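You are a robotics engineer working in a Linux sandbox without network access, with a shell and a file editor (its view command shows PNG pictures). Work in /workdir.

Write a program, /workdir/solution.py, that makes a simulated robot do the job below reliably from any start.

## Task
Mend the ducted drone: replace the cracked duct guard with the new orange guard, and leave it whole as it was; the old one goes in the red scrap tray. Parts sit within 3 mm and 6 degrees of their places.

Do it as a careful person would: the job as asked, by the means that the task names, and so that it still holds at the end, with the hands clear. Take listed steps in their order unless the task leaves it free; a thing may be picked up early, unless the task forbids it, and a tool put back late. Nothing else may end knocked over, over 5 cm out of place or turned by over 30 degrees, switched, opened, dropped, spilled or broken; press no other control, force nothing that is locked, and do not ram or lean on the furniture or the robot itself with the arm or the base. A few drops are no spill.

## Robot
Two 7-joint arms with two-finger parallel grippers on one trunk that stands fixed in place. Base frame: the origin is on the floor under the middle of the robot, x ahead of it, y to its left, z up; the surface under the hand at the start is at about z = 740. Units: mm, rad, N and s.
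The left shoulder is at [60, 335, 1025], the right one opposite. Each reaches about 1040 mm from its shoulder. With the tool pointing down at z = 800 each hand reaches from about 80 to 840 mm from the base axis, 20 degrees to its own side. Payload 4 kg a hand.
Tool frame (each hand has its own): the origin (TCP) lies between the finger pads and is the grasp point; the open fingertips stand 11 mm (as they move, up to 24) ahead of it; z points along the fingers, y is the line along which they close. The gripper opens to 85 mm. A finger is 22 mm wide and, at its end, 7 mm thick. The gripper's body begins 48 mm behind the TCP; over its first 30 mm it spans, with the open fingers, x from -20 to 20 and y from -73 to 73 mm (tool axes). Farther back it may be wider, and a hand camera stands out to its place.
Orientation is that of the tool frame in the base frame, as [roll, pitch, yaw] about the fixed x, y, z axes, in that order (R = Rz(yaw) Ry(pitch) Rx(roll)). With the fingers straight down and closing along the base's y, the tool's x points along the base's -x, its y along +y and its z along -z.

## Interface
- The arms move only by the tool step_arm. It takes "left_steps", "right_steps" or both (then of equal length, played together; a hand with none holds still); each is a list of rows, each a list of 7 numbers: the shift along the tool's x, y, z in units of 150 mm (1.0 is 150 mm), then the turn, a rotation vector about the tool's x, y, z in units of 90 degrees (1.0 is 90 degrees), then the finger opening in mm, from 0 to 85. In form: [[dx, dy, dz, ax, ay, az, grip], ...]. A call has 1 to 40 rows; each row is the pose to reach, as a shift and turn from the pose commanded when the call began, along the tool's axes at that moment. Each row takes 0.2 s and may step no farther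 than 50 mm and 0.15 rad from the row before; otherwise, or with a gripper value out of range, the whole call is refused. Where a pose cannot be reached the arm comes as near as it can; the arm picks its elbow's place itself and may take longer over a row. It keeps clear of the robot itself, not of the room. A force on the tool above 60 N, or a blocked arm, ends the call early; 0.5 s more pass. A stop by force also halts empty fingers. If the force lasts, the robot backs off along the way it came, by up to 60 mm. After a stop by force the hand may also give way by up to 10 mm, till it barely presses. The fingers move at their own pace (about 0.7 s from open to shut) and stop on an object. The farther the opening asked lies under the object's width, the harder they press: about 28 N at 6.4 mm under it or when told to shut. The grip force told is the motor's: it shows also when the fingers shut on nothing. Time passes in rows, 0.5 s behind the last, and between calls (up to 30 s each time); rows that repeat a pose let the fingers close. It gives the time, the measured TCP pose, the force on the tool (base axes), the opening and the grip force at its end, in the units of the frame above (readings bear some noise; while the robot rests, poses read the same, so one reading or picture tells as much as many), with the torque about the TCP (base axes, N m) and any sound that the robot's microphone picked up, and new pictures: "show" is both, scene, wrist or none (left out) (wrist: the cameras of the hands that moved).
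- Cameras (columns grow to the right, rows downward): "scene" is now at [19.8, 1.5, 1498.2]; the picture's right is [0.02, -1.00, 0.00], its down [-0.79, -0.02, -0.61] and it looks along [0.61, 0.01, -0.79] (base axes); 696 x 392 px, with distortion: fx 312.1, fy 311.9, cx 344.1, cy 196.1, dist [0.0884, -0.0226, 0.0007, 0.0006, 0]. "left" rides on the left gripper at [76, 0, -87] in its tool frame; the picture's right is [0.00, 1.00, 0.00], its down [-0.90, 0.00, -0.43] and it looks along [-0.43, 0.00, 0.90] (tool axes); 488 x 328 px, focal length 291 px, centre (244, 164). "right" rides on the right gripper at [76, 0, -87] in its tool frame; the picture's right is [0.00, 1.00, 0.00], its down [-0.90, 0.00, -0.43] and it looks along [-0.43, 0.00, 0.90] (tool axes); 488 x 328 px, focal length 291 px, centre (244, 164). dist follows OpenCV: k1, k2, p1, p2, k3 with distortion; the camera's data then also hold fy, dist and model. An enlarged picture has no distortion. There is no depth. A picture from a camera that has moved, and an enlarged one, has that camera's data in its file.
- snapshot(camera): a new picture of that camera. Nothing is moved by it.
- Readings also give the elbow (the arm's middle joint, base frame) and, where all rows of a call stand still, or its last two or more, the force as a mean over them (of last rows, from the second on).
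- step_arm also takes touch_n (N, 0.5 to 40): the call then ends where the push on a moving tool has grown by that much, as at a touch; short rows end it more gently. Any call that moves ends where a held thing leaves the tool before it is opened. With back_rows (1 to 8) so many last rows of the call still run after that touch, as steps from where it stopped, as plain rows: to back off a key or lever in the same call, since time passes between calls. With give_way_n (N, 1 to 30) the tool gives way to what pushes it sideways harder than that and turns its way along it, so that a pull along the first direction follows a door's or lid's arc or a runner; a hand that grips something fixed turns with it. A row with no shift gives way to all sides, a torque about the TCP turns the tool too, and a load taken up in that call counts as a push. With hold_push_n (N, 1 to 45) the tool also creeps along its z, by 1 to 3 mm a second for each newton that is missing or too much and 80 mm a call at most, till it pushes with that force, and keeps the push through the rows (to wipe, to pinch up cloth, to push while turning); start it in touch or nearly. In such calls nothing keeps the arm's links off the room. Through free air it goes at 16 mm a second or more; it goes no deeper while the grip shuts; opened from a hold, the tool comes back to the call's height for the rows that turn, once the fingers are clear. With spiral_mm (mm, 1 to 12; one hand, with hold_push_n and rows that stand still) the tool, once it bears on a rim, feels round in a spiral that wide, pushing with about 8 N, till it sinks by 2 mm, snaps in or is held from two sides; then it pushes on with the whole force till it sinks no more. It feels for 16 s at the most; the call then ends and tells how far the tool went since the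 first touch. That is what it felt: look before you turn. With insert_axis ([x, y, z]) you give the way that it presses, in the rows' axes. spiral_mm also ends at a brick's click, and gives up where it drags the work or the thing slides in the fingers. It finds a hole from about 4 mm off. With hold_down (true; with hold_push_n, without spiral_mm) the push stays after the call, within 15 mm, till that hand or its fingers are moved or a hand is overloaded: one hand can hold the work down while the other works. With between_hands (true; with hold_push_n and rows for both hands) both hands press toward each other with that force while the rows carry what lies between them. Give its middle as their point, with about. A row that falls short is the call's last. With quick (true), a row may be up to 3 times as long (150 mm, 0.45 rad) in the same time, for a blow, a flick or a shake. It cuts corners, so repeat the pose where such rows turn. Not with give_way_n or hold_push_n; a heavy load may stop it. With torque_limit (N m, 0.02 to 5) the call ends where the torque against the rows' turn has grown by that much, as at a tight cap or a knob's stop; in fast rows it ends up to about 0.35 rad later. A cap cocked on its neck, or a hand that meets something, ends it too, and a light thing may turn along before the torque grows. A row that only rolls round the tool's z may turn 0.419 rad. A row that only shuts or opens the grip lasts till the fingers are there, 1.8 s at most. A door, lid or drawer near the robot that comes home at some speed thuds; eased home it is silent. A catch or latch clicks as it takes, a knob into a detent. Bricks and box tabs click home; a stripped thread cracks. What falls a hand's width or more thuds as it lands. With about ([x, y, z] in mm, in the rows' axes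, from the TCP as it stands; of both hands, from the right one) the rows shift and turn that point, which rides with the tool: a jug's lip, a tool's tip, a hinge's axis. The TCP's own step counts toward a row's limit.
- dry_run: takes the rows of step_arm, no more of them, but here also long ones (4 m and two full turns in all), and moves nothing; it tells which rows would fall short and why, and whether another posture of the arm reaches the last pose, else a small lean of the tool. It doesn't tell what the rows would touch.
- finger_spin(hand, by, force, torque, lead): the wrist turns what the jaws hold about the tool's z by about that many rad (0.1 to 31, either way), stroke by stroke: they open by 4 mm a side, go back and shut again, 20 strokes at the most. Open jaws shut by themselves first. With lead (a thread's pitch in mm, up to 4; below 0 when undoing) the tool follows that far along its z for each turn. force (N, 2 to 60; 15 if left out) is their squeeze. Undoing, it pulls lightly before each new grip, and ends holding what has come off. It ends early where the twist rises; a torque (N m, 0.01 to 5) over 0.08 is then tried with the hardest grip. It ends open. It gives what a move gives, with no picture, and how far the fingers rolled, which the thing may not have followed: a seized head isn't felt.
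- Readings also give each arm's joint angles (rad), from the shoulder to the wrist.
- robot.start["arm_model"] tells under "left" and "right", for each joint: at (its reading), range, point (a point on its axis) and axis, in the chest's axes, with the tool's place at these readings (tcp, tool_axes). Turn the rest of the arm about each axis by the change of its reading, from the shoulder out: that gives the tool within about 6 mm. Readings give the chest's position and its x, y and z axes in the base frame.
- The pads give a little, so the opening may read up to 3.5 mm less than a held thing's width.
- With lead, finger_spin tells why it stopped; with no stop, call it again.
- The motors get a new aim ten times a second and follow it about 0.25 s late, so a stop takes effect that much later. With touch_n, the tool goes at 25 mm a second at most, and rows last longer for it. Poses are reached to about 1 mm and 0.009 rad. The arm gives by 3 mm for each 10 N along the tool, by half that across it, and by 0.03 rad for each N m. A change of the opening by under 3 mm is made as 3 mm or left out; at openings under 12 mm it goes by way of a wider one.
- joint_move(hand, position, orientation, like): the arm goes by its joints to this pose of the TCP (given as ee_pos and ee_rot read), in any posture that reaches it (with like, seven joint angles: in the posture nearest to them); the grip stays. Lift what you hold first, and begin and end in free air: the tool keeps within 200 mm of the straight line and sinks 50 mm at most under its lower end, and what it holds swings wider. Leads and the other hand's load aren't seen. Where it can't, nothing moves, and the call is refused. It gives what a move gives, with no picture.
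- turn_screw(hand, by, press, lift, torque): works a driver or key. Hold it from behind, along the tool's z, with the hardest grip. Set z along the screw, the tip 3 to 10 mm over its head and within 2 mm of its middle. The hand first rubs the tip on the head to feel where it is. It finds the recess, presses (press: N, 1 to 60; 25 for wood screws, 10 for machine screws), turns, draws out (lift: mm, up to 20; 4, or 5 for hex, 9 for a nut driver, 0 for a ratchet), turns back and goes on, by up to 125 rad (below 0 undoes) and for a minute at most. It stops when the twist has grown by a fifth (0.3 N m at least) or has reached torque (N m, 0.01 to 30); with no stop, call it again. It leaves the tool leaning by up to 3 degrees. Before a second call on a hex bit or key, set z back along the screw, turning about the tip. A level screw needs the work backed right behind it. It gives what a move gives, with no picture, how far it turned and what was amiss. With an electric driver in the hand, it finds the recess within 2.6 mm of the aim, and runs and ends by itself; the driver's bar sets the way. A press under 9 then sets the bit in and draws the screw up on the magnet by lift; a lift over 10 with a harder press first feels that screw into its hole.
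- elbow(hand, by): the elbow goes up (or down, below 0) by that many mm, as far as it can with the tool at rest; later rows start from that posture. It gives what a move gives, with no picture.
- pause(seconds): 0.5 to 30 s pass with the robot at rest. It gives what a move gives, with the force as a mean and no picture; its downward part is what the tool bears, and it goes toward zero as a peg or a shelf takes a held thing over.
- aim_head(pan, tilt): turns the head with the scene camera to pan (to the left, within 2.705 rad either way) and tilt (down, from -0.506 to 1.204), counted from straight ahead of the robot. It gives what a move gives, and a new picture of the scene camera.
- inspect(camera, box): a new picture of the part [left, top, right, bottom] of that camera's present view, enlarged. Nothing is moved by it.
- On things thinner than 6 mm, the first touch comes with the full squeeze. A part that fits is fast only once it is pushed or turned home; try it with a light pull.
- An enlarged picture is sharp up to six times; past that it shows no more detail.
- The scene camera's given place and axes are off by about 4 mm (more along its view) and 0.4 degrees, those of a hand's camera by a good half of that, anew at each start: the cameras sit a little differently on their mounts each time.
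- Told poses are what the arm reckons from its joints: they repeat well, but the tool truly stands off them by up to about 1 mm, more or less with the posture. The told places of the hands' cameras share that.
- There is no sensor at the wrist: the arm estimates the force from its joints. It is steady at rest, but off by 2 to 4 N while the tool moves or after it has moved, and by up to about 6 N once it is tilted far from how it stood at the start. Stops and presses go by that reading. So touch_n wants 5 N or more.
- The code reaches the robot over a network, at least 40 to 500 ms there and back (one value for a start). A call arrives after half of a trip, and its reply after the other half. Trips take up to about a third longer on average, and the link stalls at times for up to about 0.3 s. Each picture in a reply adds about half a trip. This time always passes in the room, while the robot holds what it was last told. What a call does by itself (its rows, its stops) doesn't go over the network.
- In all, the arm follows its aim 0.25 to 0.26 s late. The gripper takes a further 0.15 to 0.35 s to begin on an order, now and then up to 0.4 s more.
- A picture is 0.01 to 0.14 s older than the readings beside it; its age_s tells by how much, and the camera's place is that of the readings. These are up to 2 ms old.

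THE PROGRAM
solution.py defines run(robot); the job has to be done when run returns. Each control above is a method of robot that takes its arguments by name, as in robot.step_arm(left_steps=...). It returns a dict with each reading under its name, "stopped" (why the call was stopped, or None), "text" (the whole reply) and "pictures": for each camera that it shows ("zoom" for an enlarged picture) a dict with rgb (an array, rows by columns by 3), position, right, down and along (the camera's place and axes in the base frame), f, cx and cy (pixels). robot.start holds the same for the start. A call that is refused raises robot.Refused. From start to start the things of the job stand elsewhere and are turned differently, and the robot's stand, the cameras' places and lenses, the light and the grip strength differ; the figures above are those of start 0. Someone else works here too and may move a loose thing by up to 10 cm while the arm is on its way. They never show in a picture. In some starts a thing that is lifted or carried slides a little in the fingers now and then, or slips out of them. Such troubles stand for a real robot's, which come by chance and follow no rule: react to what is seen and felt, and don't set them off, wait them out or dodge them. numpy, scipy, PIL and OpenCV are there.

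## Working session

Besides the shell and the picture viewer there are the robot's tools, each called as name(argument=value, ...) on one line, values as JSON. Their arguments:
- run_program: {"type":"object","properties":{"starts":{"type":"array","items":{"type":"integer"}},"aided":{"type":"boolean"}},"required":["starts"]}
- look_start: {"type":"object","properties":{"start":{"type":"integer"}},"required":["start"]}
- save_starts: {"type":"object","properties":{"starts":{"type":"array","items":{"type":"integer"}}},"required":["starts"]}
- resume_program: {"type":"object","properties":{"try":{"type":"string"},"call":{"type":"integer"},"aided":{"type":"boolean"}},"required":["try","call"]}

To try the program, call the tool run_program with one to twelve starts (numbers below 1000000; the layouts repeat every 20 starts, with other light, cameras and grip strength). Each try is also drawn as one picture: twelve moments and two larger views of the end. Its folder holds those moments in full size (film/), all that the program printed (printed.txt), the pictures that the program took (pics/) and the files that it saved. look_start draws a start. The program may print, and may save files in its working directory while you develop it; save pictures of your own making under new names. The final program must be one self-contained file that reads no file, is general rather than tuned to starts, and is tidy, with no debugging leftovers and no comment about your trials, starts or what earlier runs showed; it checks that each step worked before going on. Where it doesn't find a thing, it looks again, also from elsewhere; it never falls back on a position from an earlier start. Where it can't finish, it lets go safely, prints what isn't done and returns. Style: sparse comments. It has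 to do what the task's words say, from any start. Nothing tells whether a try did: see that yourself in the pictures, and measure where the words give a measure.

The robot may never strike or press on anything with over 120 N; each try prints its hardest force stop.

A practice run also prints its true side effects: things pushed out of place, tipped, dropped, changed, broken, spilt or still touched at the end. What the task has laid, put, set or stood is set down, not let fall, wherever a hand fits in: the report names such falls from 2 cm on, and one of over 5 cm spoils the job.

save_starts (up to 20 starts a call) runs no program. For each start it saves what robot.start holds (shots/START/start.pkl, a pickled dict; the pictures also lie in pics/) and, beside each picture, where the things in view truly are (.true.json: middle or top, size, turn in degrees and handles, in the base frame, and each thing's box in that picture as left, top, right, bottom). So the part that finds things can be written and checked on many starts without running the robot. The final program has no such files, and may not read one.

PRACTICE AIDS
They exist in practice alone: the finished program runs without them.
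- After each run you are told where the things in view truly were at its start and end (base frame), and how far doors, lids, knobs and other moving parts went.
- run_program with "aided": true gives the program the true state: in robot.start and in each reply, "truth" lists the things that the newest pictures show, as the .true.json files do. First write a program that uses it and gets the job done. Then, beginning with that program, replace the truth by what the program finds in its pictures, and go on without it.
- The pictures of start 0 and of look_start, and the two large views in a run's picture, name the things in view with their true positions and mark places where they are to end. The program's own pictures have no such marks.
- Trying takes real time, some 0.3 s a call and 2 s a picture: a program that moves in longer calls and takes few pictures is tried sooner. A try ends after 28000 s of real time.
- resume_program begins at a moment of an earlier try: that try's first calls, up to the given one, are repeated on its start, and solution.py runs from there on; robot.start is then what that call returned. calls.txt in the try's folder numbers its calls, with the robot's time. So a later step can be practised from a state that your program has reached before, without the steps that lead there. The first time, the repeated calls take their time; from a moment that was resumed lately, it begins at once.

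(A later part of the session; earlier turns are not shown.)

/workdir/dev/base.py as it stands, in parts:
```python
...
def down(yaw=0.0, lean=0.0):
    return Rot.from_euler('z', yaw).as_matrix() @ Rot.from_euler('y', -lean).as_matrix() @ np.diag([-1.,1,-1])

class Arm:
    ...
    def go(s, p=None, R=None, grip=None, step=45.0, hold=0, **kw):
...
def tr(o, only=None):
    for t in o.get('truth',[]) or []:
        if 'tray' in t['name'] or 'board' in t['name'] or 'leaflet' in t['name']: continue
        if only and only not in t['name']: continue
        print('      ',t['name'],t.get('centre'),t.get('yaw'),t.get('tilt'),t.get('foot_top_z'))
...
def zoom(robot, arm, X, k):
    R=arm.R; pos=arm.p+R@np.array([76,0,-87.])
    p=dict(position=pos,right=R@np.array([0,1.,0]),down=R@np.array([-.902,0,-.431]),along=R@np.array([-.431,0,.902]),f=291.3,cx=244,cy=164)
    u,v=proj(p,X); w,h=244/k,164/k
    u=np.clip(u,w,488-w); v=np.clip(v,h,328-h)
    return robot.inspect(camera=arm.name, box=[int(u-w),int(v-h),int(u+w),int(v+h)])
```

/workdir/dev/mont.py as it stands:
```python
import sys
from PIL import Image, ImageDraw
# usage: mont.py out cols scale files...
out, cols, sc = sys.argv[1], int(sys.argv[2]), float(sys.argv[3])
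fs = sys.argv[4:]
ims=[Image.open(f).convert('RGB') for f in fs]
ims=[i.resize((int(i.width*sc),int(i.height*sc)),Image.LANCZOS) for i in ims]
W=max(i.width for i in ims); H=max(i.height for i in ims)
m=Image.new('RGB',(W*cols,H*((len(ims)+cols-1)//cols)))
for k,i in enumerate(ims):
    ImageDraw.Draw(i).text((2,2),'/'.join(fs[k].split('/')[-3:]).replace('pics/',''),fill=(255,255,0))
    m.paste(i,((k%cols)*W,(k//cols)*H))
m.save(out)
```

run_program(starts=[0], aided=true)

```text
start 0: the program ran to its end; ended at 167 s after 107 calls; force stops 0; side effects: none; picture: runs/005_start0/film.png
truly, at the start (base frame, mm): orange guard middle [664.0, 227.0, 760.0], turned -121.0 degrees; green propeller middle [615.0, -62.0, 803.0], turned -90.0 degrees; white propeller middle [615.0, 28.0, 803.0], turned -90.0 degrees; green propeller middle [525.0, 28.0, 803.0], turned -90.0 degrees; white propeller middle [525.0, -62.0, 803.0], turned -90.0 degrees; blue camera canopy middle [570.0, -10.0, 815.0], turned -90.0 degrees; cracked duct guard middle [570.0, -10.0, 793.0], turned -90.0 degrees; red scrap tray top [575.0, -260.0, 752.0], turned -90.0 degrees; red scrap tray middle [575.0, -260.0, 759.0], turned -90.0 degrees; ducted drone middle [570.0, -10.0, 778.0], turned -90.0 degrees; beige repair board middle [605.0, -10.0, 744.0], turned -90.0 degrees
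truly, at the end (base frame, mm): orange guard middle [664.0, 227.0, 760.0], turned -121.0 degrees; green propeller middle [400.0, -23.0, 748.0], turned -91.0 degrees; white propeller middle [321.0, -23.0, 748.0], turned -90.0 degrees; green propeller middle [400.0, 52.0, 748.0], turned -90.0 degrees; white propeller middle [400.0, -97.0, 748.0], turned -90.0 degrees; blue camera canopy middle [401.0, -170.0, 754.0], turned -90.0 degrees; cracked duct guard middle [575.0, -261.0, 764.0], turned -91.0 degrees; red scrap tray top [575.0, -260.0, 752.0], turned -90.0 degrees; red scrap tray middle [575.0, -260.0, 759.0], turned -90.0 degrees; ducted drone middle [570.0, -10.0, 778.0], turned -90.0 degrees; beige repair board middle [605.0, -10.0, 744.0], turned -90.0 degrees; green swab tube middle [425.0, 705.0, 780.0], turned -90.0 degrees
 approached as far as the arm can: row 1 (row 1: joint 7 at its end (1 is at the shoulder); short by 20.0 mm and 0.105 rad)']
l 144.8 [664. 227. 777.] err [-30.8 -39.7  87.6] [ 0.4 -0.1 25.2] F [0.9, 2.3, -1.2] op 80.3 0.1 
     ['left hand out of reach, approached as far as the arm can: row 1 (row 1: joint 7 at its end (1 is at the shoulder); short by 4.0 mm and 0.017 rad)']
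l 147.0 [633.2 187.3 864.6] err [0.  0.1 0.2] [-0.1  0.1  0. ] F [1.0, 2.3, -1.2] op 50.4 0.0 
l 147.9 [664. 227. 860.] err [-30.8 -39.6   4.8] [ 0.3  0.  25.2] F [1.0, 2.3, -1.2] op 50.4 0.0 
     ['left hand out of reach, approached as far as the arm can: row 1 (row 1: joint 7 at its end (1 is at the shoulder); short by 13.0 mm and 0.105 rad)']
       orange guard [664.0, 227.0, 760.0] -121.0 0 [748.0, 772.0]
l 149.8 [570. -10. 860.] err [-0.1  0.5  0.3] [ 0.1  0.2 -0. ] F [-1.2, 3.7, -3.4] op 50.4 0.0 
l 150.7 [570. -10. 842.] err [-0.4 -0.6  0.1] [-0.3 -0.4 -0.1] F [-1.2, 2.6, -2.4] op 50.4 0.0 
l 151.6 [570. -10. 842.] err [-0.7  0.4  0.2] [ 0.2  0.3 -0.1] F [-1.4, 1.7, -3.3] op 50.4 0.1 
l 152.5 [570. -10. 842.] err [ 0.9 -0.6 -0.8] [ 0.3  0.2 -0.1] F [-2.3, 1.8, -1.9] op 50.4 0.2 
l 153.4 [570.9 -10.6 841.2] err [-0.1  0.   0. ] [0. 0. 0.] F [-2.3, 1.7, -1.9] op 50.4 0.0 
       orange guard [664.0, 227.0, 760.0] -121.0 0 [748.0, 772.0]
l 155.9 [570. -10. 805.] err [0.6 0.  0. ] [-0.3 -0.3 -0.1] F [-0.6, 2.6, -1.3] op 50.4 0.1 
       orange guard [664.0, 227.0, 760.0] -121.0 0 [748.0, 772.0]
l 159.4 [570.6 -10.  805. ] err [ 0.1 -1.3 -3.4] [-0.3 -0.5  0. ] F [-2.7, 3.7, 21.5] op 49.7 0.1 
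       orange guard [664.0, 227.0, 760.0] -121.0 0 [748.0, 772.0]
l 162.9 [570.7 -11.3 801.6] err [ 0.4 -0.9  1. ] [-0.   0.5 -0.1] F [-1.4, 1.6, -2.4] op 80.3 0.0 
l 164.4 [570. -10. 900.] err [ -0.9   1.5 -17.9] [0.2 0.1 0.3] F [0.1, 1.5, -3.3] op 80.3 0.1 
       orange guard [664.0, 227.0, 760.0] -121.0 0 [748.0, 772.0]
       green propeller [400.0, -23.0, 748.0] -91.0 0 [740.0, 756.0]
       white propeller [321.0, -23.0, 748.0] -90.0 0 [740.0, 756.0]
       green propeller [400.0, 52.0, 748.0] -90.0 0 [740.0, 756.0]
       white propeller [400.0, -97.0, 748.0] -90.0 0 [740.0, 756.0]
       blue camera canopy [401.0, -170.0, 754.0] -90.0 0 [740.0, 768.0]
       cracked duct guard [575.0, -261.0, 764.0] -91.0 0 [752.0, 776.0]
       ducted drone [570.0, -10.0, 778.0] -90.0 0 [748.0, 808.0]
l 167.3 [ 430.  330. 1000.] err [-0.8  0.   0.5] [ 0.1 -0.2 -0.1] F [0.3, -0.4, -2.9] op 80.3 0.1
```

```bash
cd /workdir; cut -c1-200 runs/005_start0/printed.txt | sed -n '1,30p;66,125p'; P=runs/005_start0/pics; python3 dev/mont.py /tmp/b.png 4 1.0 $(ls $P/*.png | grep -v -e scene -e 000_ | head -12)
```

```text
l 2.4 [ 430.  330. 1000.] err [ 0.8 -1.3  1.2] [0. 0. 0.] F [-1.8, 1.0, -3.7] op 85.3 0.1 
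r 5.2 [570. -10. 880.] err [ 0.1 -1.2  1.1] [ 0.1 -0.1 -0.1] F [0.7, -1.3, 0.3] op 50.4 0.1 
r 6.9 [570. -10. 847.] err [-0.1  0.2 -0.2] [ 0.  -0.1 -0. ] F [0.3, 0.5, -1.7] op 50.0 0.1 
r 7.8 [570. -10. 847.] err [ 0.1 -0.1 -1.5] [ 0.  -0.1 -0. ] F [-0.4, 0.2, -1.5] op 50.4 0.0 
r 8.7 [570. -10. 847.] err [0.2 0.  0.9] [-0.   0.4 -0.1] F [0.1, 0.6, -1.5] op 50.4 0.2 
r 10.0 [570. -10. 832.] err [-0.4  0.7 -0.9] [ 0.1 -0.1  0.4] F [-0.5, 0.4, -0.3] op 50.0 0.0 
r 11.9 [569.6  -9.3 831.1] err [-0.1 -0.4  1.8] [-0.1 -0.  -0. ] F [-0.5, -0.6, 0.3] op 29.9 24.3 
r 13.4 [569.5  -9.7 847.9] err [ 0.5 -0.4 -0.7] [0.1 0.  0. ] F [0.8, 0.0, -0.6] op 29.9 24.2 
     ['heard: pop']
r 14.3 [570. -10. 865.] err [ 0.2  0.9 -0.2] [-0.5 -0.1 -0. ] F [1.4, -0.2, -0.2] op 29.9 24.7 
r 16.4 [ 400. -170.  865.] err [-1.1  0.  -0.6] [ 0.4  0.2 -0.1] F [1.9, 0.0, -0.6] op 29.9 24.7 
r 17.5 [ 400.  -170.   781.5] err [-0.2  0.1  0.6] [-0.1  0.1 -0.1] F [0.2, -1.4, -0.5] op 29.9 24.0 
r 18.8 [ 400.  -170.   771.5] err [ 0.3  0.  -0.3] [-0.1 -0.3 -0.2] F [0.5, -1.0, -0.8] op 29.9 23.8 
r 20.5 [ 400.3 -170.   771.2] err [ 0.  -0.1  0.1] [0. 0. 0.] F [0.5, -0.9, -0.6] op 50.0 0.0 
r 21.8 [ 400. -170.  880.] err [ 0.2  0.  -0.1] [-0.1 -0.1  0.4] F [-0.2, 0.9, 0.1] op 50.0 0.1 
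r 24.1 [525. -55. 880.] err [ 0.8 -1.5  0.4] [-0.   0.1 -0.1] F [0.2, 0.2, -0.7] op 25.9 0.1 
r 25.7 [525. -55. 842.] err [0.4 1.2 0.1] [-0.   0.1 -0. ] F [0.8, -0.2, -1.7] op 25.9 0.2 
r 26.6 [525. -55. 842.] err [-0.1 -0.5 -0.5] [-0.   0.1 -0.1] F [1.1, -0.1, -1.2] op 25.9 0.0 
r 27.5 [525. -55. 842.] err [ 0.  -0.3 -0.2] [-0.   0.1 -0. ] F [1.2, 0.0, -1.3] op 25.9 0.1 
r 28.8 [525. -55. 827.] err [ 0.   0.8 -0.4] [ 0.  -0.4 -0.1] F [1.9, 0.3, 0.3] op 25.9 0.0 
r 30.9 [525.  -54.2 826.6] err [-0.3 -0.4  0.3] [0. 0. 0.] F [1.9, -0.4, 0.4] op 11.9 19.3 
r 32.5 [524.7 -54.6 841.9] err [-0.1  0.1  0.5] [0.  0.1 0. ] F [1.7, -0.5, -1.1] op 11.9 19.2 
     ['heard: pop']
r 33.5 [525. -55. 865.] err [-0.1  0.5 -0.1] [ 0.   0.1 -0. ] F [1.2, -0.1, -1.8] op 11.9 18.9 
r 35.6 [400. -90. 865.] err [ 0.2 -0.3 -0.8] [ 0.   0.1 -0. ] F [1.2, 0.1, -1.3] op 11.9 19.4 
r 36.8 [400.  -90.  782.5] err [ 0.4  0.5 -0.4] [ 0.2 -0.3  0.4] F [0.2, -1.3, -0.9] op 11.9 18.9 
r 38.1 [400.  -90.  772.5] err [ 0.6 -0.3  0.7] [ 0.1  0.1 -0.2] F [0.4, -0.4, -0.2] op 11.9 19.1 
r 39.8 [400.6 -90.3 773.2] err [0.  0.2 0. ] [0.  0.1 0. ] F [0.4, -0.3, -0.3] op 25.9 0.2 
r 41.2 [400. -90. 880.] err [-0.8  0.3 -0.3] [-0.2 -0.1 -0.2] F [2.8, -0.5, -1.0] op 25.9 0.1 
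r 43.7 [615. -55. 880.] err [0.  0.9 0.6] [-0.1 -0.1  0.2] F [1.0, 0.3, 0.7] op 25.9 0.1 
r 90.4 [615.  35. 865.] err [-0.7  0.4 -1.1] [ 0.1 -0.  -0. ] F [1.4, -2.0, -2.0] op 11.9 20.3 
r 92.7 [320. -15. 865.] err [ 0.7 -2.1  0.9] [-0.1  0.1  0.3] F [0.7, -0.5, -0.5] op 11.9 20.3 
r 93.9 [320.  -15.  782.5] err [0.  0.7 0.7] [-0.1  0.1 -0.1] F [0.4, 0.0, -0.1] op 11.9 20.8 
r 95.2 [320.  -15.  772.5] err [ 0.3 -0.2 -0.6] [-0.1  0.1 -0.1] F [1.2, -0.1, 0.8] op 11.9 20.4 
r 96.9 [320.3 -15.2 771.9] err [-0.1 -0.4  0. ] [0. 0. 0.] F [1.2, -0.1, 0.4] op 25.9 0.0 
r 98.3 [320. -15. 880.] err [-0.5 -0.1  0.3] [ 0.1 -0.2 -0.1] F [0.4, 0.2, 0.0] op 25.9 0.1 
r 99.8 [400. -50. 950.] err [ 0.2 -0.3 -0.3] [ 0.1 -0.1 -0.1] F [1.6, 0.0, -1.4] op 25.9 0.1 
       orange guard [664.0, 227.0, 760.0] -121.0 0 [748.0, 772.0]
       green propeller [400.0, -23.0, 748.0] -91.0 0 [740.0, 756.0]
       white propeller [321.0, -23.0, 748.0] -90.0 0 [740.0, 756.0]
       green propeller [400.0, 52.0, 748.0] -90.0 0 [740.0, 756.0]
       white propeller [400.0, -97.0, 748.0] -90.0 0 [740.0, 756.0]
       blue camera canopy [401.0, -170.0, 754.0] -90.0 0 [740.0, 768.0]
       cracked duct guard [570.0, -10.0, 793.0] -90.0 0 [781.0, 805.0]
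       ducted drone [570.0, -10.0, 778.0] -90.0 0 [748.0, 808.0]
       green swab tube [425.0, 705.0, 780.0] -90.0 0 [740.0, 820.0]
r 101.9 [570. -10. 880.] err [0.5 1.1 0. ] [-0.1  0.4  0.4] F [0.5, -0.3, -1.6] op 79.9 0.0 
r 103.1 [570. -10. 835.] err [0.1 0.4 0. ] [-0.1 -0.5  0.1] F [0.5, -0.2, -0.5] op 79.9 0.1 
r 104.1 [570. -10. 835.] err [-0.3  0.3  0. ] [-0.1  0.1 -0.4] F [0.5, -0.7, -0.4] op 79.9 0.1 
r 105.1 [570. -10. 835.] err [-0.4 -1.   0. ] [-0.1  0.1  0.1] F [0.5, -0.1, -0.5] op 79.9 0.0 
r 107.1 [570. -10. 810.] err [ 0.4  0.1 -0.4] [-0.1  0.1  0.1] F [1.2, 0.6, -0.3] op 79.9 0.0 
r 109.3 [570.4  -9.9 809.6] err [-0.1  0.1  0.8] [ 0.6 -0.1  0.1] F [1.7, 0.5, -0.3] op 61.9 27.5 
r 110.7 [570.3  -9.8 813.4] err [ 0.   0.1 -0.1] [0. 0. 0.] F [1.6, 0.1, -0.8] op 61.9 28.0 
r 112.0 [570.3  -9.7 816.3] err [ 0.  -0.1 -0.1] [0. 0. 0.] F [1.0, -0.2, -0.9] op 61.9 27.5 
r 113.3 [570.3  -9.8 819.2] err [ 0.1  0.1 -0.2] [0. 0. 0.] F [0.7, -0.6, -1.0] op 61.9 27.2 
r 114.7 [570.4  -9.7 822. ] err [ 0.1 -0.1  0.3] [0. 0. 0.] F [0.7, -0.2, -0.5] op 61.9 27.9 
r 115.9 [570.5  -9.8 825.3] err [ 0.  -0.1 -0.4] [-0.   0.  -0.1] F [0.9, 0.0, -1.5] op 61.9 27.8 
r 117.5 [570. -10. 860.] err [0.  0.2 0.9] [-0.1  0.1  0.1] F [-0.2, 0.4, -1.0] op 61.9 27.8 
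       cracked duct guard [570.0, -10.0, 844.0] -91.0 1 [831.0, 856.0]
r 120.3 [ 575. -260.  860.] err [-1.   1.4 -0.6] [-0.  -0.  -0.3] F [0.8, -1.0, 0.5] op 61.9 27.7 
r 122.2 [ 575. -260.  795.] err [ 0.7 -1.1  0.8] [ 0.  -0.3  0.1] F [0.8, 0.3, -1.0] op 61.9 27.9 
r 123.8 [ 575. -260.  775.] err [-0.1 -0.5  6.8] [-0.1  0.3  0.1] F [-0.3, -0.7, -0.5] op 61.9 28.0 stopped in row 1 (right hand): the force on the tool changed by as much as was asked; the 
r 125.8 [ 574.9 -260.5  781.8] err [ 0.1 -0.2  0. ] [ 0. -0. -0.] F [0.1, -0.7, -0.6] op 79.9 0.1 
r 127.2 [ 575. -260.  900.] err [-0.6  0.4  0.9] [-0.1 -0.2  0.2] F [0.5, -0.1, -0.8] op 79.9 0.1 
       cracked duct guard [575.0, -261.0, 764.0] -91.0 0 [752.0, 776.0]
r 129.3 [ 520. -300.  950.] err [ 0.2 -0.6 -0.8] [-0.1 -0.1 -0.4] F [-0.7, 0.0, 0.2] op 79.9 0.1 
l 132.6 [570. -10. 900.] err [-0.6  2.5  0.1] [0. 0. 0.] F [-0.5, 1.8, -3.5] op 85.3 0.0 
l 135.8 [480. -10. 850.] err [ 0.  -2.  -0.7] [-0.2  0.1 -0. ] F [-0.3, 0.2, -0.2] op 85.3 0.2 
l 138.3 [570. 100. 900.] err [0.  0.4 0.3] [-0.2 -0.2 -0.1] F [0.8, 1.3, -3.6] op 85.3 0.0 
l 141.0 [664. 227. 850.] err [-30.2 -41.   17.5] [ 0.   0.2 25.2] F [1.2, 2.7, -1.7] op 80.3 0.1 
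     ['left hand out of reach, approached as far as the arm can: row 7 (row 7: joint 7 at its end (1 is at the shoulder); short by 5.0 mm and 0.035 rad)']
l 142.1 [664. 227. 802.] err [-30.9 -39.7  63.2] [ 0.3  0.1 25.1] F [1.4, 2.8, -1.6] op 80.3 0.1 
     ['left hand out of reach, approached as far as the arm can: row 1 (row 1: joint 7 at its end (1 is at the shoulder); short by 19.0 mm and 0.105 rad)']
l 143.0 [664. 227. 802.] err [-30.8 -39.7  63.5] [ 0.4  0.1 25.2] F [1.5, 2.8, -1.6] op 80.3 0.1 
     ['left hand out of reach, approached as far as the arm can: row 1 (row 1: joint 7 at its end (1 is at the shoulder); short by 20.0 mm and 0.105 rad)']
l 143.9 [664. 227. 802.] err [-30.8 -39.7  63.5] [ 0.4  0.1 25.2] F [1.4, 2.8, -1.7] op 80.3 0.0 
     ['left hand out of reach, approached as far as the arm can: row 1 (row 1: joint 7 at its end (1 is at the shoulder); short by 20.0 mm and 0.105 rad)']
l 144.8 [664. 227. 777.] err [-30.8 -39.7  87.6] [ 0.4 -0.1 25.2] F [0.9, 2.3, -1.2] op 80.3 0.1 
     ['left hand out of reach, approached as far as the arm can: row 1 (row 1: joint 7 at its end (1 is at the shoulder); short by 4.0 mm and 0.017 rad)']
l 147.0 [633.2 187.3 864.6] err [0.  0.1 0.2] [-0.1  0.1  0. ] F [1.0, 2.3, -1.2] op 50.4 0.0 
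l 147.9 [664. 227. 860.] err [-30.8 -39.6   4.8] [ 0.3  0.  25.2] F [1.0, 2.3, -1.2] op 50.4 0.0 
     ['left hand out of reach, approached as far as the arm can: row 1 (row 1: joint 7 at its end (1 is at the shoulder); short by 13.0 mm and 0.105 rad)']
       orange guard [664.0, 227.0, 760.0] -121.0 0 [748.0, 772.0]
l 149.8 [570. -10. 860.] err [-0.1  0.5  0.3] [ 0.1  0.2 -0. ] F [-1.2, 3.7, -3.4] op 50.4 0.0 
l 150.7 [570. -10. 842.] err [-0.4 -0.6  0.1] [-0.3 -0.4 -0.1] F [-1.2, 2.6, -2.4] op 50.4 0.0 
l 151.6 [570. -10. 842.] err [-0.7  0.4  0.2] [ 0.2  0.3 -0.1] F [-1.4, 1.7, -3.3] op 50.4 0.1 
l 152.5 [570. -10. 842.] err [ 0.9 -0.6 -0.8] [ 0.3  0.2 -0.1] F [-2.3, 1.8, -1.9] op 50.4 0.2 
l 153.4 [570.9 -10.6 841.2] err [-0.1  0.   0. ] [0. 0. 0.] F [-2.3, 1.7, -1.9] op 50.4 0.0 
       orange guard [664.0, 227.0, 760.0] -121.0 0 [748.0, 772.0]
l 155.9 [570. -10. 805.] err [0.6 0.  0. ] [-0.3 -0.3 -0.1] F [-0.6, 2.6, -1.3] op 50.4 0.1 
```

View /tmp/b.png

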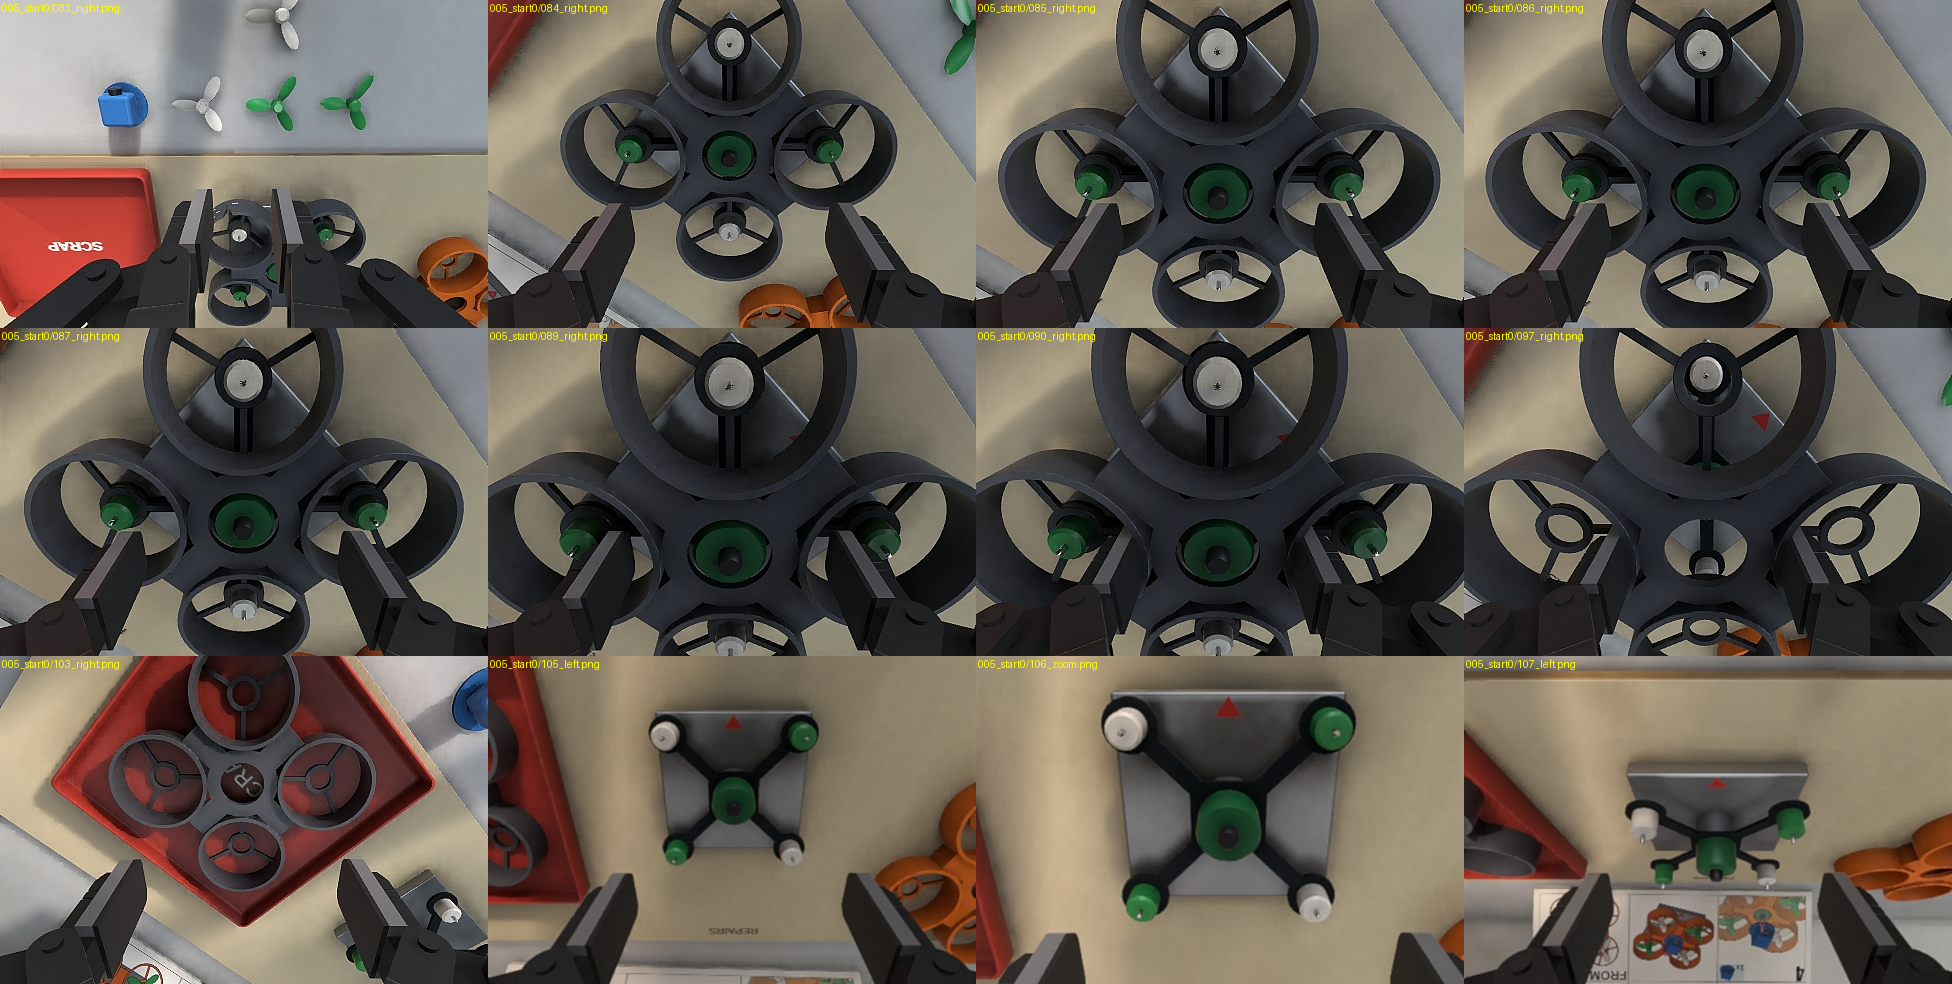

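```bash
cd /workdir; sed -n '86,96p' runs/005_start0/calls.txt; cat dev/base.py > solution.py; cat >> solution.py <<'EOF'
def run(robot):
    st = robot.start
    L, R = Arm(robot,'left',st), Arm(robot,'right',st)
    D=down()
    L.go([570,100,900],D)
    rng=np.random.default_rng(0)
    print('translation only corrections')
    for k in range(3):
        P=np.array([570,100,900.])+rng.uniform(-20,20,3)
        for j in range(4): L.go(P)
    print('with holds')
    for k in range(3):
        P=np.array([570,100,900.])+rng.uniform(-20,20,3)
        for j in range(3): L.go(P,hold=3)
    print('z steps')
    for j in range(6): L.go(L.p-[0,0,2])
    for j in range(3): L.go(L.p-[0,0,10],step=2)
    G2=down(np.radians(14))
    L.go([664,227,850],G2,grip=80,show='wrist')
    L.go([664,227,802],G2)
    L.go([664,227,777],G2,step=5,touch_n=8,show='wrist')
    L.go(grip=50,hold=3,show='wrist')
    o=L.go([664,227,860],G2,step=15,show='wrist'); tr(o,'orange')
    G=down(-np.pi/4)
    o=L.go([570,-10,860],G)
    o=L.go([570,-10,842],G)
    o=L.go(show='both'); tr(o,'orange')
    o=L.go([570,-10,805],step=5,touch_n=6,show='both'); tr(o,'orange')
    o=L.go(hold=8,hold_push_n=20,show='both'); tr(o,'orange'); print(o['text'])
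    o=L.go(grip=80,hold=3); print(o['text'])
    o=L.go([570,-10,900],G,show='both'); tr(o); print(o['text'])
    L.go([430,330,1000],D)
EOF
```

```text
86 132.6 s step_arm
87 133.0 s inspect
88 135.8 s step_arm
89 136.1 s inspect
90 138.3 s step_arm
91 141.0 s step_arm
92 142.1 s step_arm
93 143.0 s step_arm
94 143.9 s step_arm
95 144.8 s step_arm
96 147.0 s step_arm
```

resume_program(try="runs/005_start0", call=87, aided=true)

```text
start 0: the program ran to its end; ended at 196 s after 44 calls; force stops 0; side effects: none; picture: runs/006_start0/film.png
truly, at the start (base frame, mm): orange guard middle [664.0, 227.0, 760.0], turned -121.0 degrees; green propeller middle [615.0, -62.0, 803.0], turned -90.0 degrees; white propeller middle [615.0, 28.0, 803.0], turned -90.0 degrees; green propeller middle [525.0, 28.0, 803.0], turned -90.0 degrees; white propeller middle [525.0, -62.0, 803.0], turned -90.0 degrees; blue camera canopy middle [570.0, -10.0, 815.0], turned -90.0 degrees; cracked duct guard middle [570.0, -10.0, 793.0], turned -90.0 degrees; red scrap tray top [575.0, -260.0, 752.0], turned -90.0 degrees; red scrap tray middle [575.0, -260.0, 759.0], turned -90.0 degrees; ducted drone middle [570.0, -10.0, 778.0], turned -90.0 degrees; beige repair board middle [605.0, -10.0, 744.0], turned -90.0 degrees
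truly, at the end (base frame, mm): orange guard middle [570.0, -10.0, 793.0], turned 179.0 degrees; green propeller middle [400.0, -23.0, 748.0], turned -91.0 degrees; white propeller middle [321.0, -23.0, 748.0], turned -90.0 degrees; green propeller middle [400.0, 52.0, 748.0], turned -90.0 degrees; white propeller middle [400.0, -97.0, 748.0], turned -90.0 degrees; blue camera canopy middle [401.0, -170.0, 754.0], turned -90.0 degrees; cracked duct guard middle [575.0, -261.0, 764.0], turned -91.0 degrees; red scrap tray top [575.0, -260.0, 752.0], turned -90.0 degrees; red scrap tray middle [575.0, -260.0, 759.0], turned -90.0 degrees; ducted drone middle [570.0, -10.0, 778.0], turned -90.0 degrees; beige repair board middle [605.0, -10.0, 744.0], turned -90.0 degrees; green swab tube middle [425.0, 705.0, 780.0], turned -90.0 degrees
.909]
l 191.8 [570.1  -9.7 810.1] err [0.1 0.  0.2] [0. 0. 0.] F [-0.8, 2.5, -1.9] op 79.9 0.0 
time: 191.8
left_ee_pos: [570.2, -9.7, 810.3]
left_ee_rot: [-3.142, 0.004, 2.361]
left_wrist_force: [-0.8, 2.5, -1.9]
left_mean force: [-0.83, 2.56, -1.85]
left_torque: [-0.17, -0.3, 0.28]
left_opening: 79.9
left_gripper_force: 0.0
left_joint angles: [0.337, 1.012, -0.565, 1.138, 0.527, 1.127, 3.016]
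left_elbow: [396.9, 219.0, 1251.1]
right_ee_pos: [519.9, -300.1, 949.2]
right_ee_rot: [-3.14, -0.002, 3.135]
right_wrist_force: [0.6, 0.7, -0.7]
right_mean force: [0.66, 0.7, -0.7]
right_torque: [-0.14, 0.08, 0.07]
right_opening: 79.9
right_gripper_force: 0.1
right_joint angles: [-0.621, 0.806, -1.279, 1.574, 0.785, 1.363, 2.388]
right_elbow: [298.1, -512.1, 1320.0]
left joints allow a turn about the tool's z of: [0.175, -6.283]
chest position: [0.0, -0.0, 1024.8]
chest axes: [[1.0, 0.0, 0.0], [0.0, 1.0, 0.0], [0.0, 0.0, 1.0]]
head pan, tilt: [0.019, 0.909]
l 193.0 [570. -10. 900.] err [  0.   -0.1 -13. ] [-0.1  0.3 -0.6] F [-1.5, 0.5, -2.3] op 79.9 0.0 
       orange guard [570.0, -10.0, 793.0] 179.0 0 [781.0, 805.0]
       green propeller [400.0, -23.0, 748.0] -91.0 0 [740.0, 756.0]
       white propeller [321.0, -23.0, 748.0] -90.0 0 [740.0, 756.0]
       green propeller [400.0, 52.0, 748.0] -90.0 0 [740.0, 756.0]
       white propeller [400.0, -97.0, 748.0] -90.0 0 [740.0, 756.0]
       blue camera canopy [401.0, -170.0, 754.0] -90.0 0 [740.0, 768.0]
       cracked duct guard [575.0, -261.0, 764.0] -91.0 0 [752.0, 776.0]
       ducted drone [570.0, -10.0, 778.0] -90.0 0 [748.0, 808.0]
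time: 193.0
left_ee_pos: [570.0, -10.1, 887.0]
left_ee_rot: [-3.136, -0.002, 2.345]
left_wrist_force: [-1.5, 0.5, -2.3]
left_torque: [0.17, -0.32, 0.27]
left_opening: 79.9
left_gripper_force: 0.0
left_joint angles: [0.325, 0.939, -0.627, 1.038, 0.508, 1.306, 3.063]
left_elbow: [382.0, 228.0, 1276.1]
right_ee_pos: [519.9, -300.2, 949.1]
right_ee_rot: [-3.14, -0.002, 3.135]
right_wrist_force: [0.5, 0.4, -0.5]
right_torque: [-0.1, 0.07, 0.06]
right_opening: 79.9
right_gripper_force: 0.1
right_joint angles: [-0.621, 0.806, -1.279, 1.574, 0.785, 1.363, 2.388]
right_elbow: [298.0, -513.0, 1319.9]
left joints allow a turn about the tool's z of: [0.0, -6.283]
chest position: [0.1, -0.0, 1024.8]
chest axes: [[1.0, 0.0, -0.0001], [0.0, 1.0, 0.0], [0.0001, 0.0, 1.0]]
head pan, tilt: [0.019, 0.909]
l 195.9 [ 430.  330. 1000.] err [0.2 0.2 0.6] [-0.1 -0.2 -0.1] F [-0.2, 2.6, -3.7] op 79.9 0.1
```

```bash
cd /workdir; grep -E "^(l |r |     |trans|with|z st|heard|push|held)" runs/006_start0/printed.txt | cut -c1-250 | head -64; P=runs/006_start0/pics; python3 dev/mont.py /tmp/b.png 4 1.0 $(ls $P/*.png | grep -v -e scene -e 000_ | tail -8)
```

```text
l 135.1 [570. 100. 900.] err [ 0.3 -2.1 -1.3] [0. 0. 0.] F [0.1, 0.9, -1.9] op 85.3 0.0 
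translation only corrections
l 136.8 [575.5  90.8 881.6] err [-0.2  1.3  0.5] [0. 0. 0.] F [-1.4, 1.4, -3.1] op 85.3 0.1 
l 137.7 [575.5  90.8 881.6] err [-0.1  0.1 -0.4] [0. 0. 0.] F [-2.1, 2.2, -2.0] op 85.3 0.2 
l 138.6 [575.5  90.8 881.6] err [-0.2  0.2 -0.4] [0. 0. 0.] F [-2.1, 2.2, -1.9] op 85.3 0.0 
l 139.5 [575.5  90.8 881.6] err [ 1.  -0.9  0.6] [0. 0. 0.] F [-2.6, 2.3, -1.8] op 85.3 0.0 
l 140.6 [550.7 112.5 916.5] err [-1.2  1.  -0.3] [-0.1 -0.1 -0. ] F [0.2, 2.0, -1.7] op 85.3 0.1 
l 141.5 [550.7 112.5 916.5] err [ 1.1 -0.7 -0.2] [0.1 0.1 0. ] F [-0.8, 2.7, -3.7] op 85.3 0.0 
l 142.4 [550.7 112.5 916.5] err [ 0.  -0.   0.9] [0. 0. 0.] F [-0.6, 3.5, -3.8] op 85.3 0.1 
l 143.3 [550.7 112.5 916.5] err [ 0.   0.1 -0.4] [0. 0. 0.] F [-0.7, 3.7, -3.0] op 85.3 0.1 
l 144.2 [574.3 109.2 901.7] err [-0.2 -0.4  0.4] [ 0.1  0.1 -0. ] F [-0.5, 1.9, -2.3] op 85.3 0.1 
l 145.1 [574.3 109.2 901.7] err [-0.1  0.8 -0.3] [-0.1 -0.1  0. ] F [-0.7, 2.7, -3.2] op 85.3 0.1 
l 146.0 [574.3 109.2 901.7] err [-0.1 -0.4 -0.2] [0. 0. 0.] F [-1.6, 2.8, -3.4] op 85.3 0.1 
l 147.0 [574.3 109.2 901.7] err [ 0.  -0.3 -0.3] [0. 0. 0.] F [-1.5, 2.7, -3.4] op 85.3 0.0 
with holds
l 148.5 [587.4 112.6 880.1] err [0.3 0.5 0.7] [0. 0. 0.] F [-1.5, 2.3, -3.5] op 85.3 0.0 
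l 150.0 [587.4 112.6 880.1] err [ 0.1  0.2 -0.2] [0. 0. 0.] F [-2.0, 0.6, -2.9] op 85.3 0.0 
l 151.5 [587.4 112.6 880.1] err [ 0.3 -0.6 -0.3] [0. 0. 0.] F [-1.3, 2.3, -2.3] op 85.3 0.0 
l 153.0 [584.3  81.3 909.2] err [-0.9  0.9  0.1] [0. 0. 0.] F [-0.8, -0.1, -3.8] op 85.3 0.0 
l 154.5 [584.3  81.3 909.2] err [ 0.2 -0.5  0.2] [0. 0. 0.] F [-1.7, 1.4, -4.7] op 85.3 0.1 
l 156.0 [584.3  81.3 909.2] err [ 0.2 -0.5  0.3] [0. 0. 0.] F [-1.6, 1.4, -4.8] op 85.3 0.1 
l 157.5 [557.  114.5 901.7] err [-0.   0.1 -0.5] [0. 0. 0.] F [-0.5, 2.0, -2.7] op 85.3 0.1 
l 159.0 [557.  114.5 901.7] err [-0.   0.1  0.2] [0. 0. 0.] F [-1.0, 1.8, -2.6] op 85.3 0.0 
l 160.5 [557.  114.5 901.7] err [-0.1 -0.   0.1] [0. 0. 0.] F [-1.1, 1.8, -2.6] op 85.3 0.0 
z steps
l 161.4 [556.9 114.5 899.8] err [ 0.  -0.2 -0.1] [0. 0. 0.] F [-1.4, 1.0, -3.2] op 85.3 0.1 
l 162.3 [556.9 114.3 897.7] err [0.  0.2 0.1] [0. 0. 0.] F [-0.9, 2.5, -3.8] op 85.3 0.0 
l 163.2 [556.9 114.5 895.8] err [0. 0. 0.] [0. 0. 0.] F [-0.2, 2.2, -2.1] op 85.3 0.0 
l 164.1 [556.9 114.5 893.8] err [ 0.1 -0.1 -0.5] [0. 0. 0.] F [-0.8, 0.9, -2.7] op 85.3 0.1 
l 165.0 [557.  114.4 891.3] err [ 0.   0.2 -0.1] [0. 0. 0.] F [-1.2, 1.8, -1.3] op 85.3 0.0 
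l 165.9 [557.  114.6 889.2] err [ 0.  -0.1 -0.1] [0. 0. 0.] F [-0.4, 1.9, -1.7] op 85.3 0.0 
l 167.6 [557.  114.5 879.1] err [-0.4  0.3  0.5] [0. 0. 0.] F [-0.7, 0.6, -2.8] op 85.3 0.3 
l 169.3 [556.6 114.8 869.6] err [ 0.2 -0.2 -0.5] [-0.   0.1 -0. ] F [0.3, 2.5, 0.8] op 85.3 0.0 
l 171.0 [556.8 114.6 859.1] err [ 0.4 -0.2  0.4] [ 0.  -0.1  0. ] F [-1.2, 1.9, 0.5] op 85.3 0.1 
l 172.5 [664. 227. 850.] err [-0.1  0.  -0.5] [-0.4  0.1  0. ] F [0.2, 1.9, -4.4] op 80.3 0.1 
l 173.7 [664. 227. 802.] err [0.2 0.6 0.2] [ 0.4 -0.2 -0.1] F [-0.3, 1.2, -2.8] op 80.3 0.1 
l 175.6 [664. 227. 777.] err [-0.3 -0.5  0.1] [-0.2 -0.2  0. ] F [-0.4, 1.5, -0.9] op 80.3 0.0 
l 177.8 [663.7 226.5 777.1] err [-0.3 -0.2  0.4] [ 0.1  0.  -0.1] F [-3.4, 1.0, 0.3] op 61.9 27.8 
l 179.8 [664. 227. 860.] err [ 1.2  0.8 -0.5] [-0.2  0.1  0. ] F [-1.8, 0.5, -4.6] op 61.9 27.5 
       orange guard [666.0, 228.0, 842.0] -122.0 0 [829.0, 855.0]
l 182.2 [570. -10. 860.] err [-0.2 -0.9 -1. ] [ 0.4 -0.   0.5] F [-0.4, 2.3, -3.0] op 61.9 27.8 
l 183.3 [570. -10. 842.] err [0.2 0.  0. ] [-0.4  0.1 -0.2] F [-0.7, 2.0, -1.9] op 61.9 28.1 
l 184.2 [570.2 -10.  842. ] err [0.  0.2 0.1] [0. 0. 0.] F [-0.5, 2.0, -1.9] op 61.9 27.9 
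       orange guard [571.0, -10.0, 825.0] 179.0 0 [812.0, 837.0]
l 186.3 [570. -10. 805.] err [ 0.6  0.2 19.6] [ 0. -0.  0.] F [1.2, 1.4, -1.6] op 61.9 27.9 stopped in row 6 (left hand): the force on the tool changed by as much as was asked; the c
       orange guard [571.0, -10.0, 807.0] 179.0 0 [795.0, 819.0]
l 189.0 [570.6  -9.8 824.6] err [ -0.5   0.1 -14.5] [ 0.2 -0.3  0.5] F [-7.1, 8.8, 20.3] op 61.9 27.5 
       orange guard [570.0, -10.0, 793.0] 179.0 0 [781.0, 805.0]
l 191.8 [570.1  -9.7 810.1] err [0.1 0.  0.2] [0. 0. 0.] F [-0.8, 2.5, -1.9] op 79.9 0.0 
l 193.0 [570. -10. 900.] err [  0.   -0.1 -13. ] [-0.1  0.3 -0.6] F [-1.5, 0.5, -2.3] op 79.9 0.0 
       orange guard [570.0, -10.0, 793.0] 179.0 0 [781.0, 805.0]
       green propeller [400.0, -23.0, 748.0] -91.0 0 [740.0, 756.0]
       white propeller [321.0, -23.0, 748.0] -90.0 0 [740.0, 756.0]
       green propeller [400.0, 52.0, 748.0] -90.0 0 [740.0, 756.0]
       white propeller [400.0, -97.0, 748.0] -90.0 0 [740.0, 756.0]
       blue camera canopy [401.0, -170.0, 754.0] -90.0 0 [740.0, 768.0]
       cracked duct guard [575.0, -261.0, 764.0] -91.0 0 [752.0, 776.0]
       ducted drone [570.0, -10.0, 778.0] -90.0 0 [748.0, 808.0]
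l 195.9 [ 430.  330. 1000.] err [0.2 0.2 0.6] [-0.1 -0.2 -0.1] F [-0.2, 2.6, -3.7] op 79.9 0.1 
```

View /tmp/b.png

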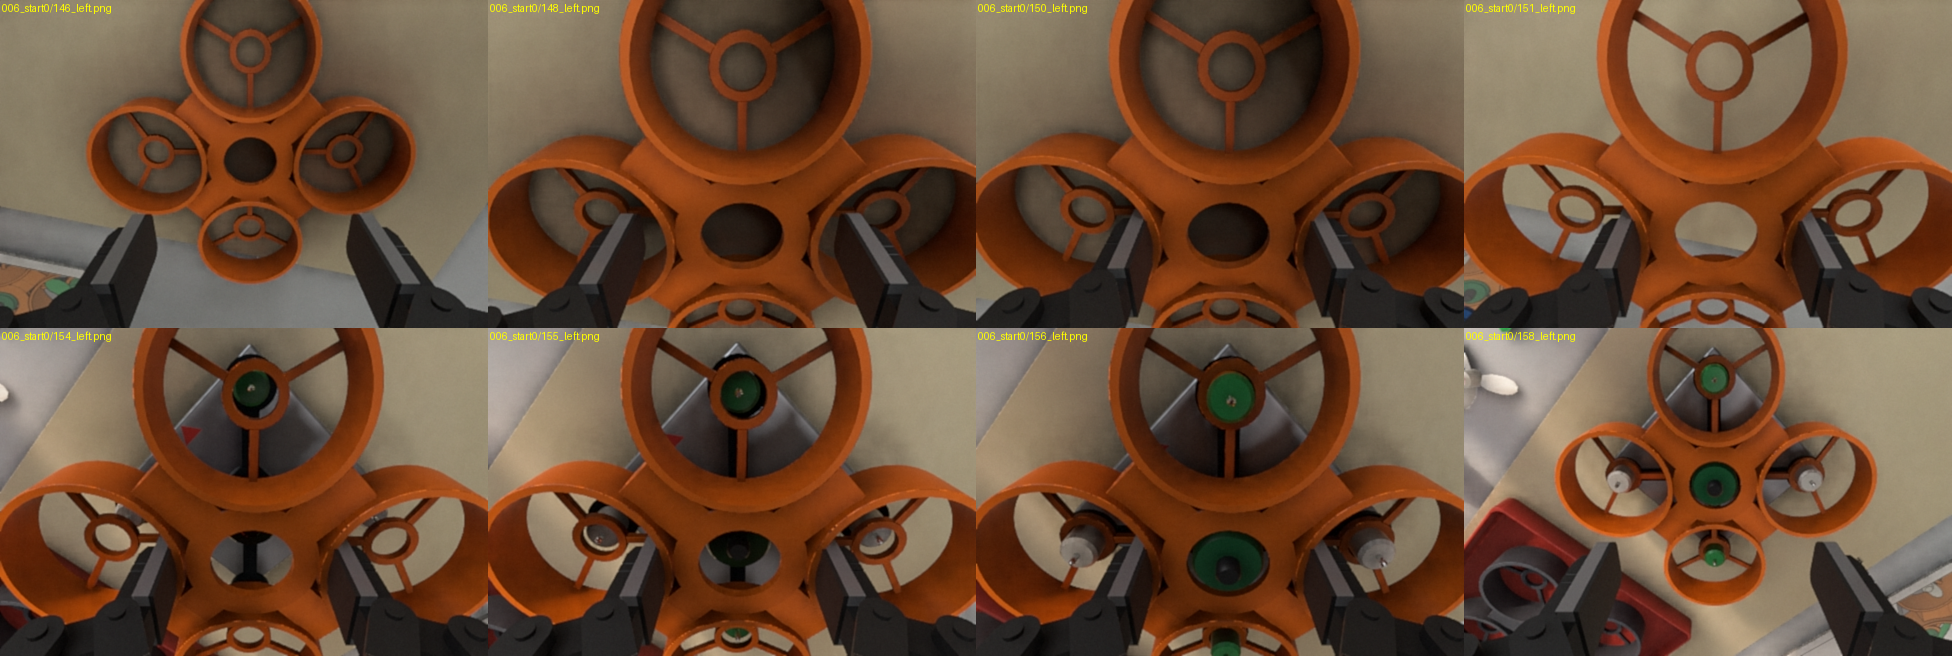

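```bash
cd /workdir; tail -2 runs/006_start0/calls.txt; cat dev/base.py > solution.py; cat >> solution.py <<'EOF'
def run(robot):
    st = robot.start
    L, R = Arm(robot,'left',st), Arm(robot,'right',st)
    D=down()
    def at(A,P,tol=.3):
        P=np.array(P,float)
        for j in range(5):
            if np.linalg.norm((A.p-P)[:2])<tol and abs(A.p[2]-P[2])<1: break
            A.go(P)
    R.go([400,-90,880],D,grip=26)
    R.go([400.3,-90,785],D); at(R,[400.3,-90,780]); R.go([400.3,-90,772.5])
    R.go(grip=4,hold=3)
    R.go([400,-90,860]); R.go([525,-55,860],D)
    for off in [(0,0),(0,1),(0,2),(0,-1),(0,-2),(1,0),(2,0),(-1,0),(-2,0),(0,3)]:
        print('== offset',off)
        P=np.array([525+off[0],-54.7+off[1],836.])
        R.go(P); at(R,P)
        o=R.go(R.p-[0,0,14],touch_n=5)
        o=R.go(hold=6,hold_push_n=12)
        o=zoom(robot,R,[525,-55,800],4); tr(o,'white')
        R.go([R.p[0],R.p[1],838],step=4)
EOF
```

```text
130 193.0 s step_arm
131 195.9 s step_arm
```

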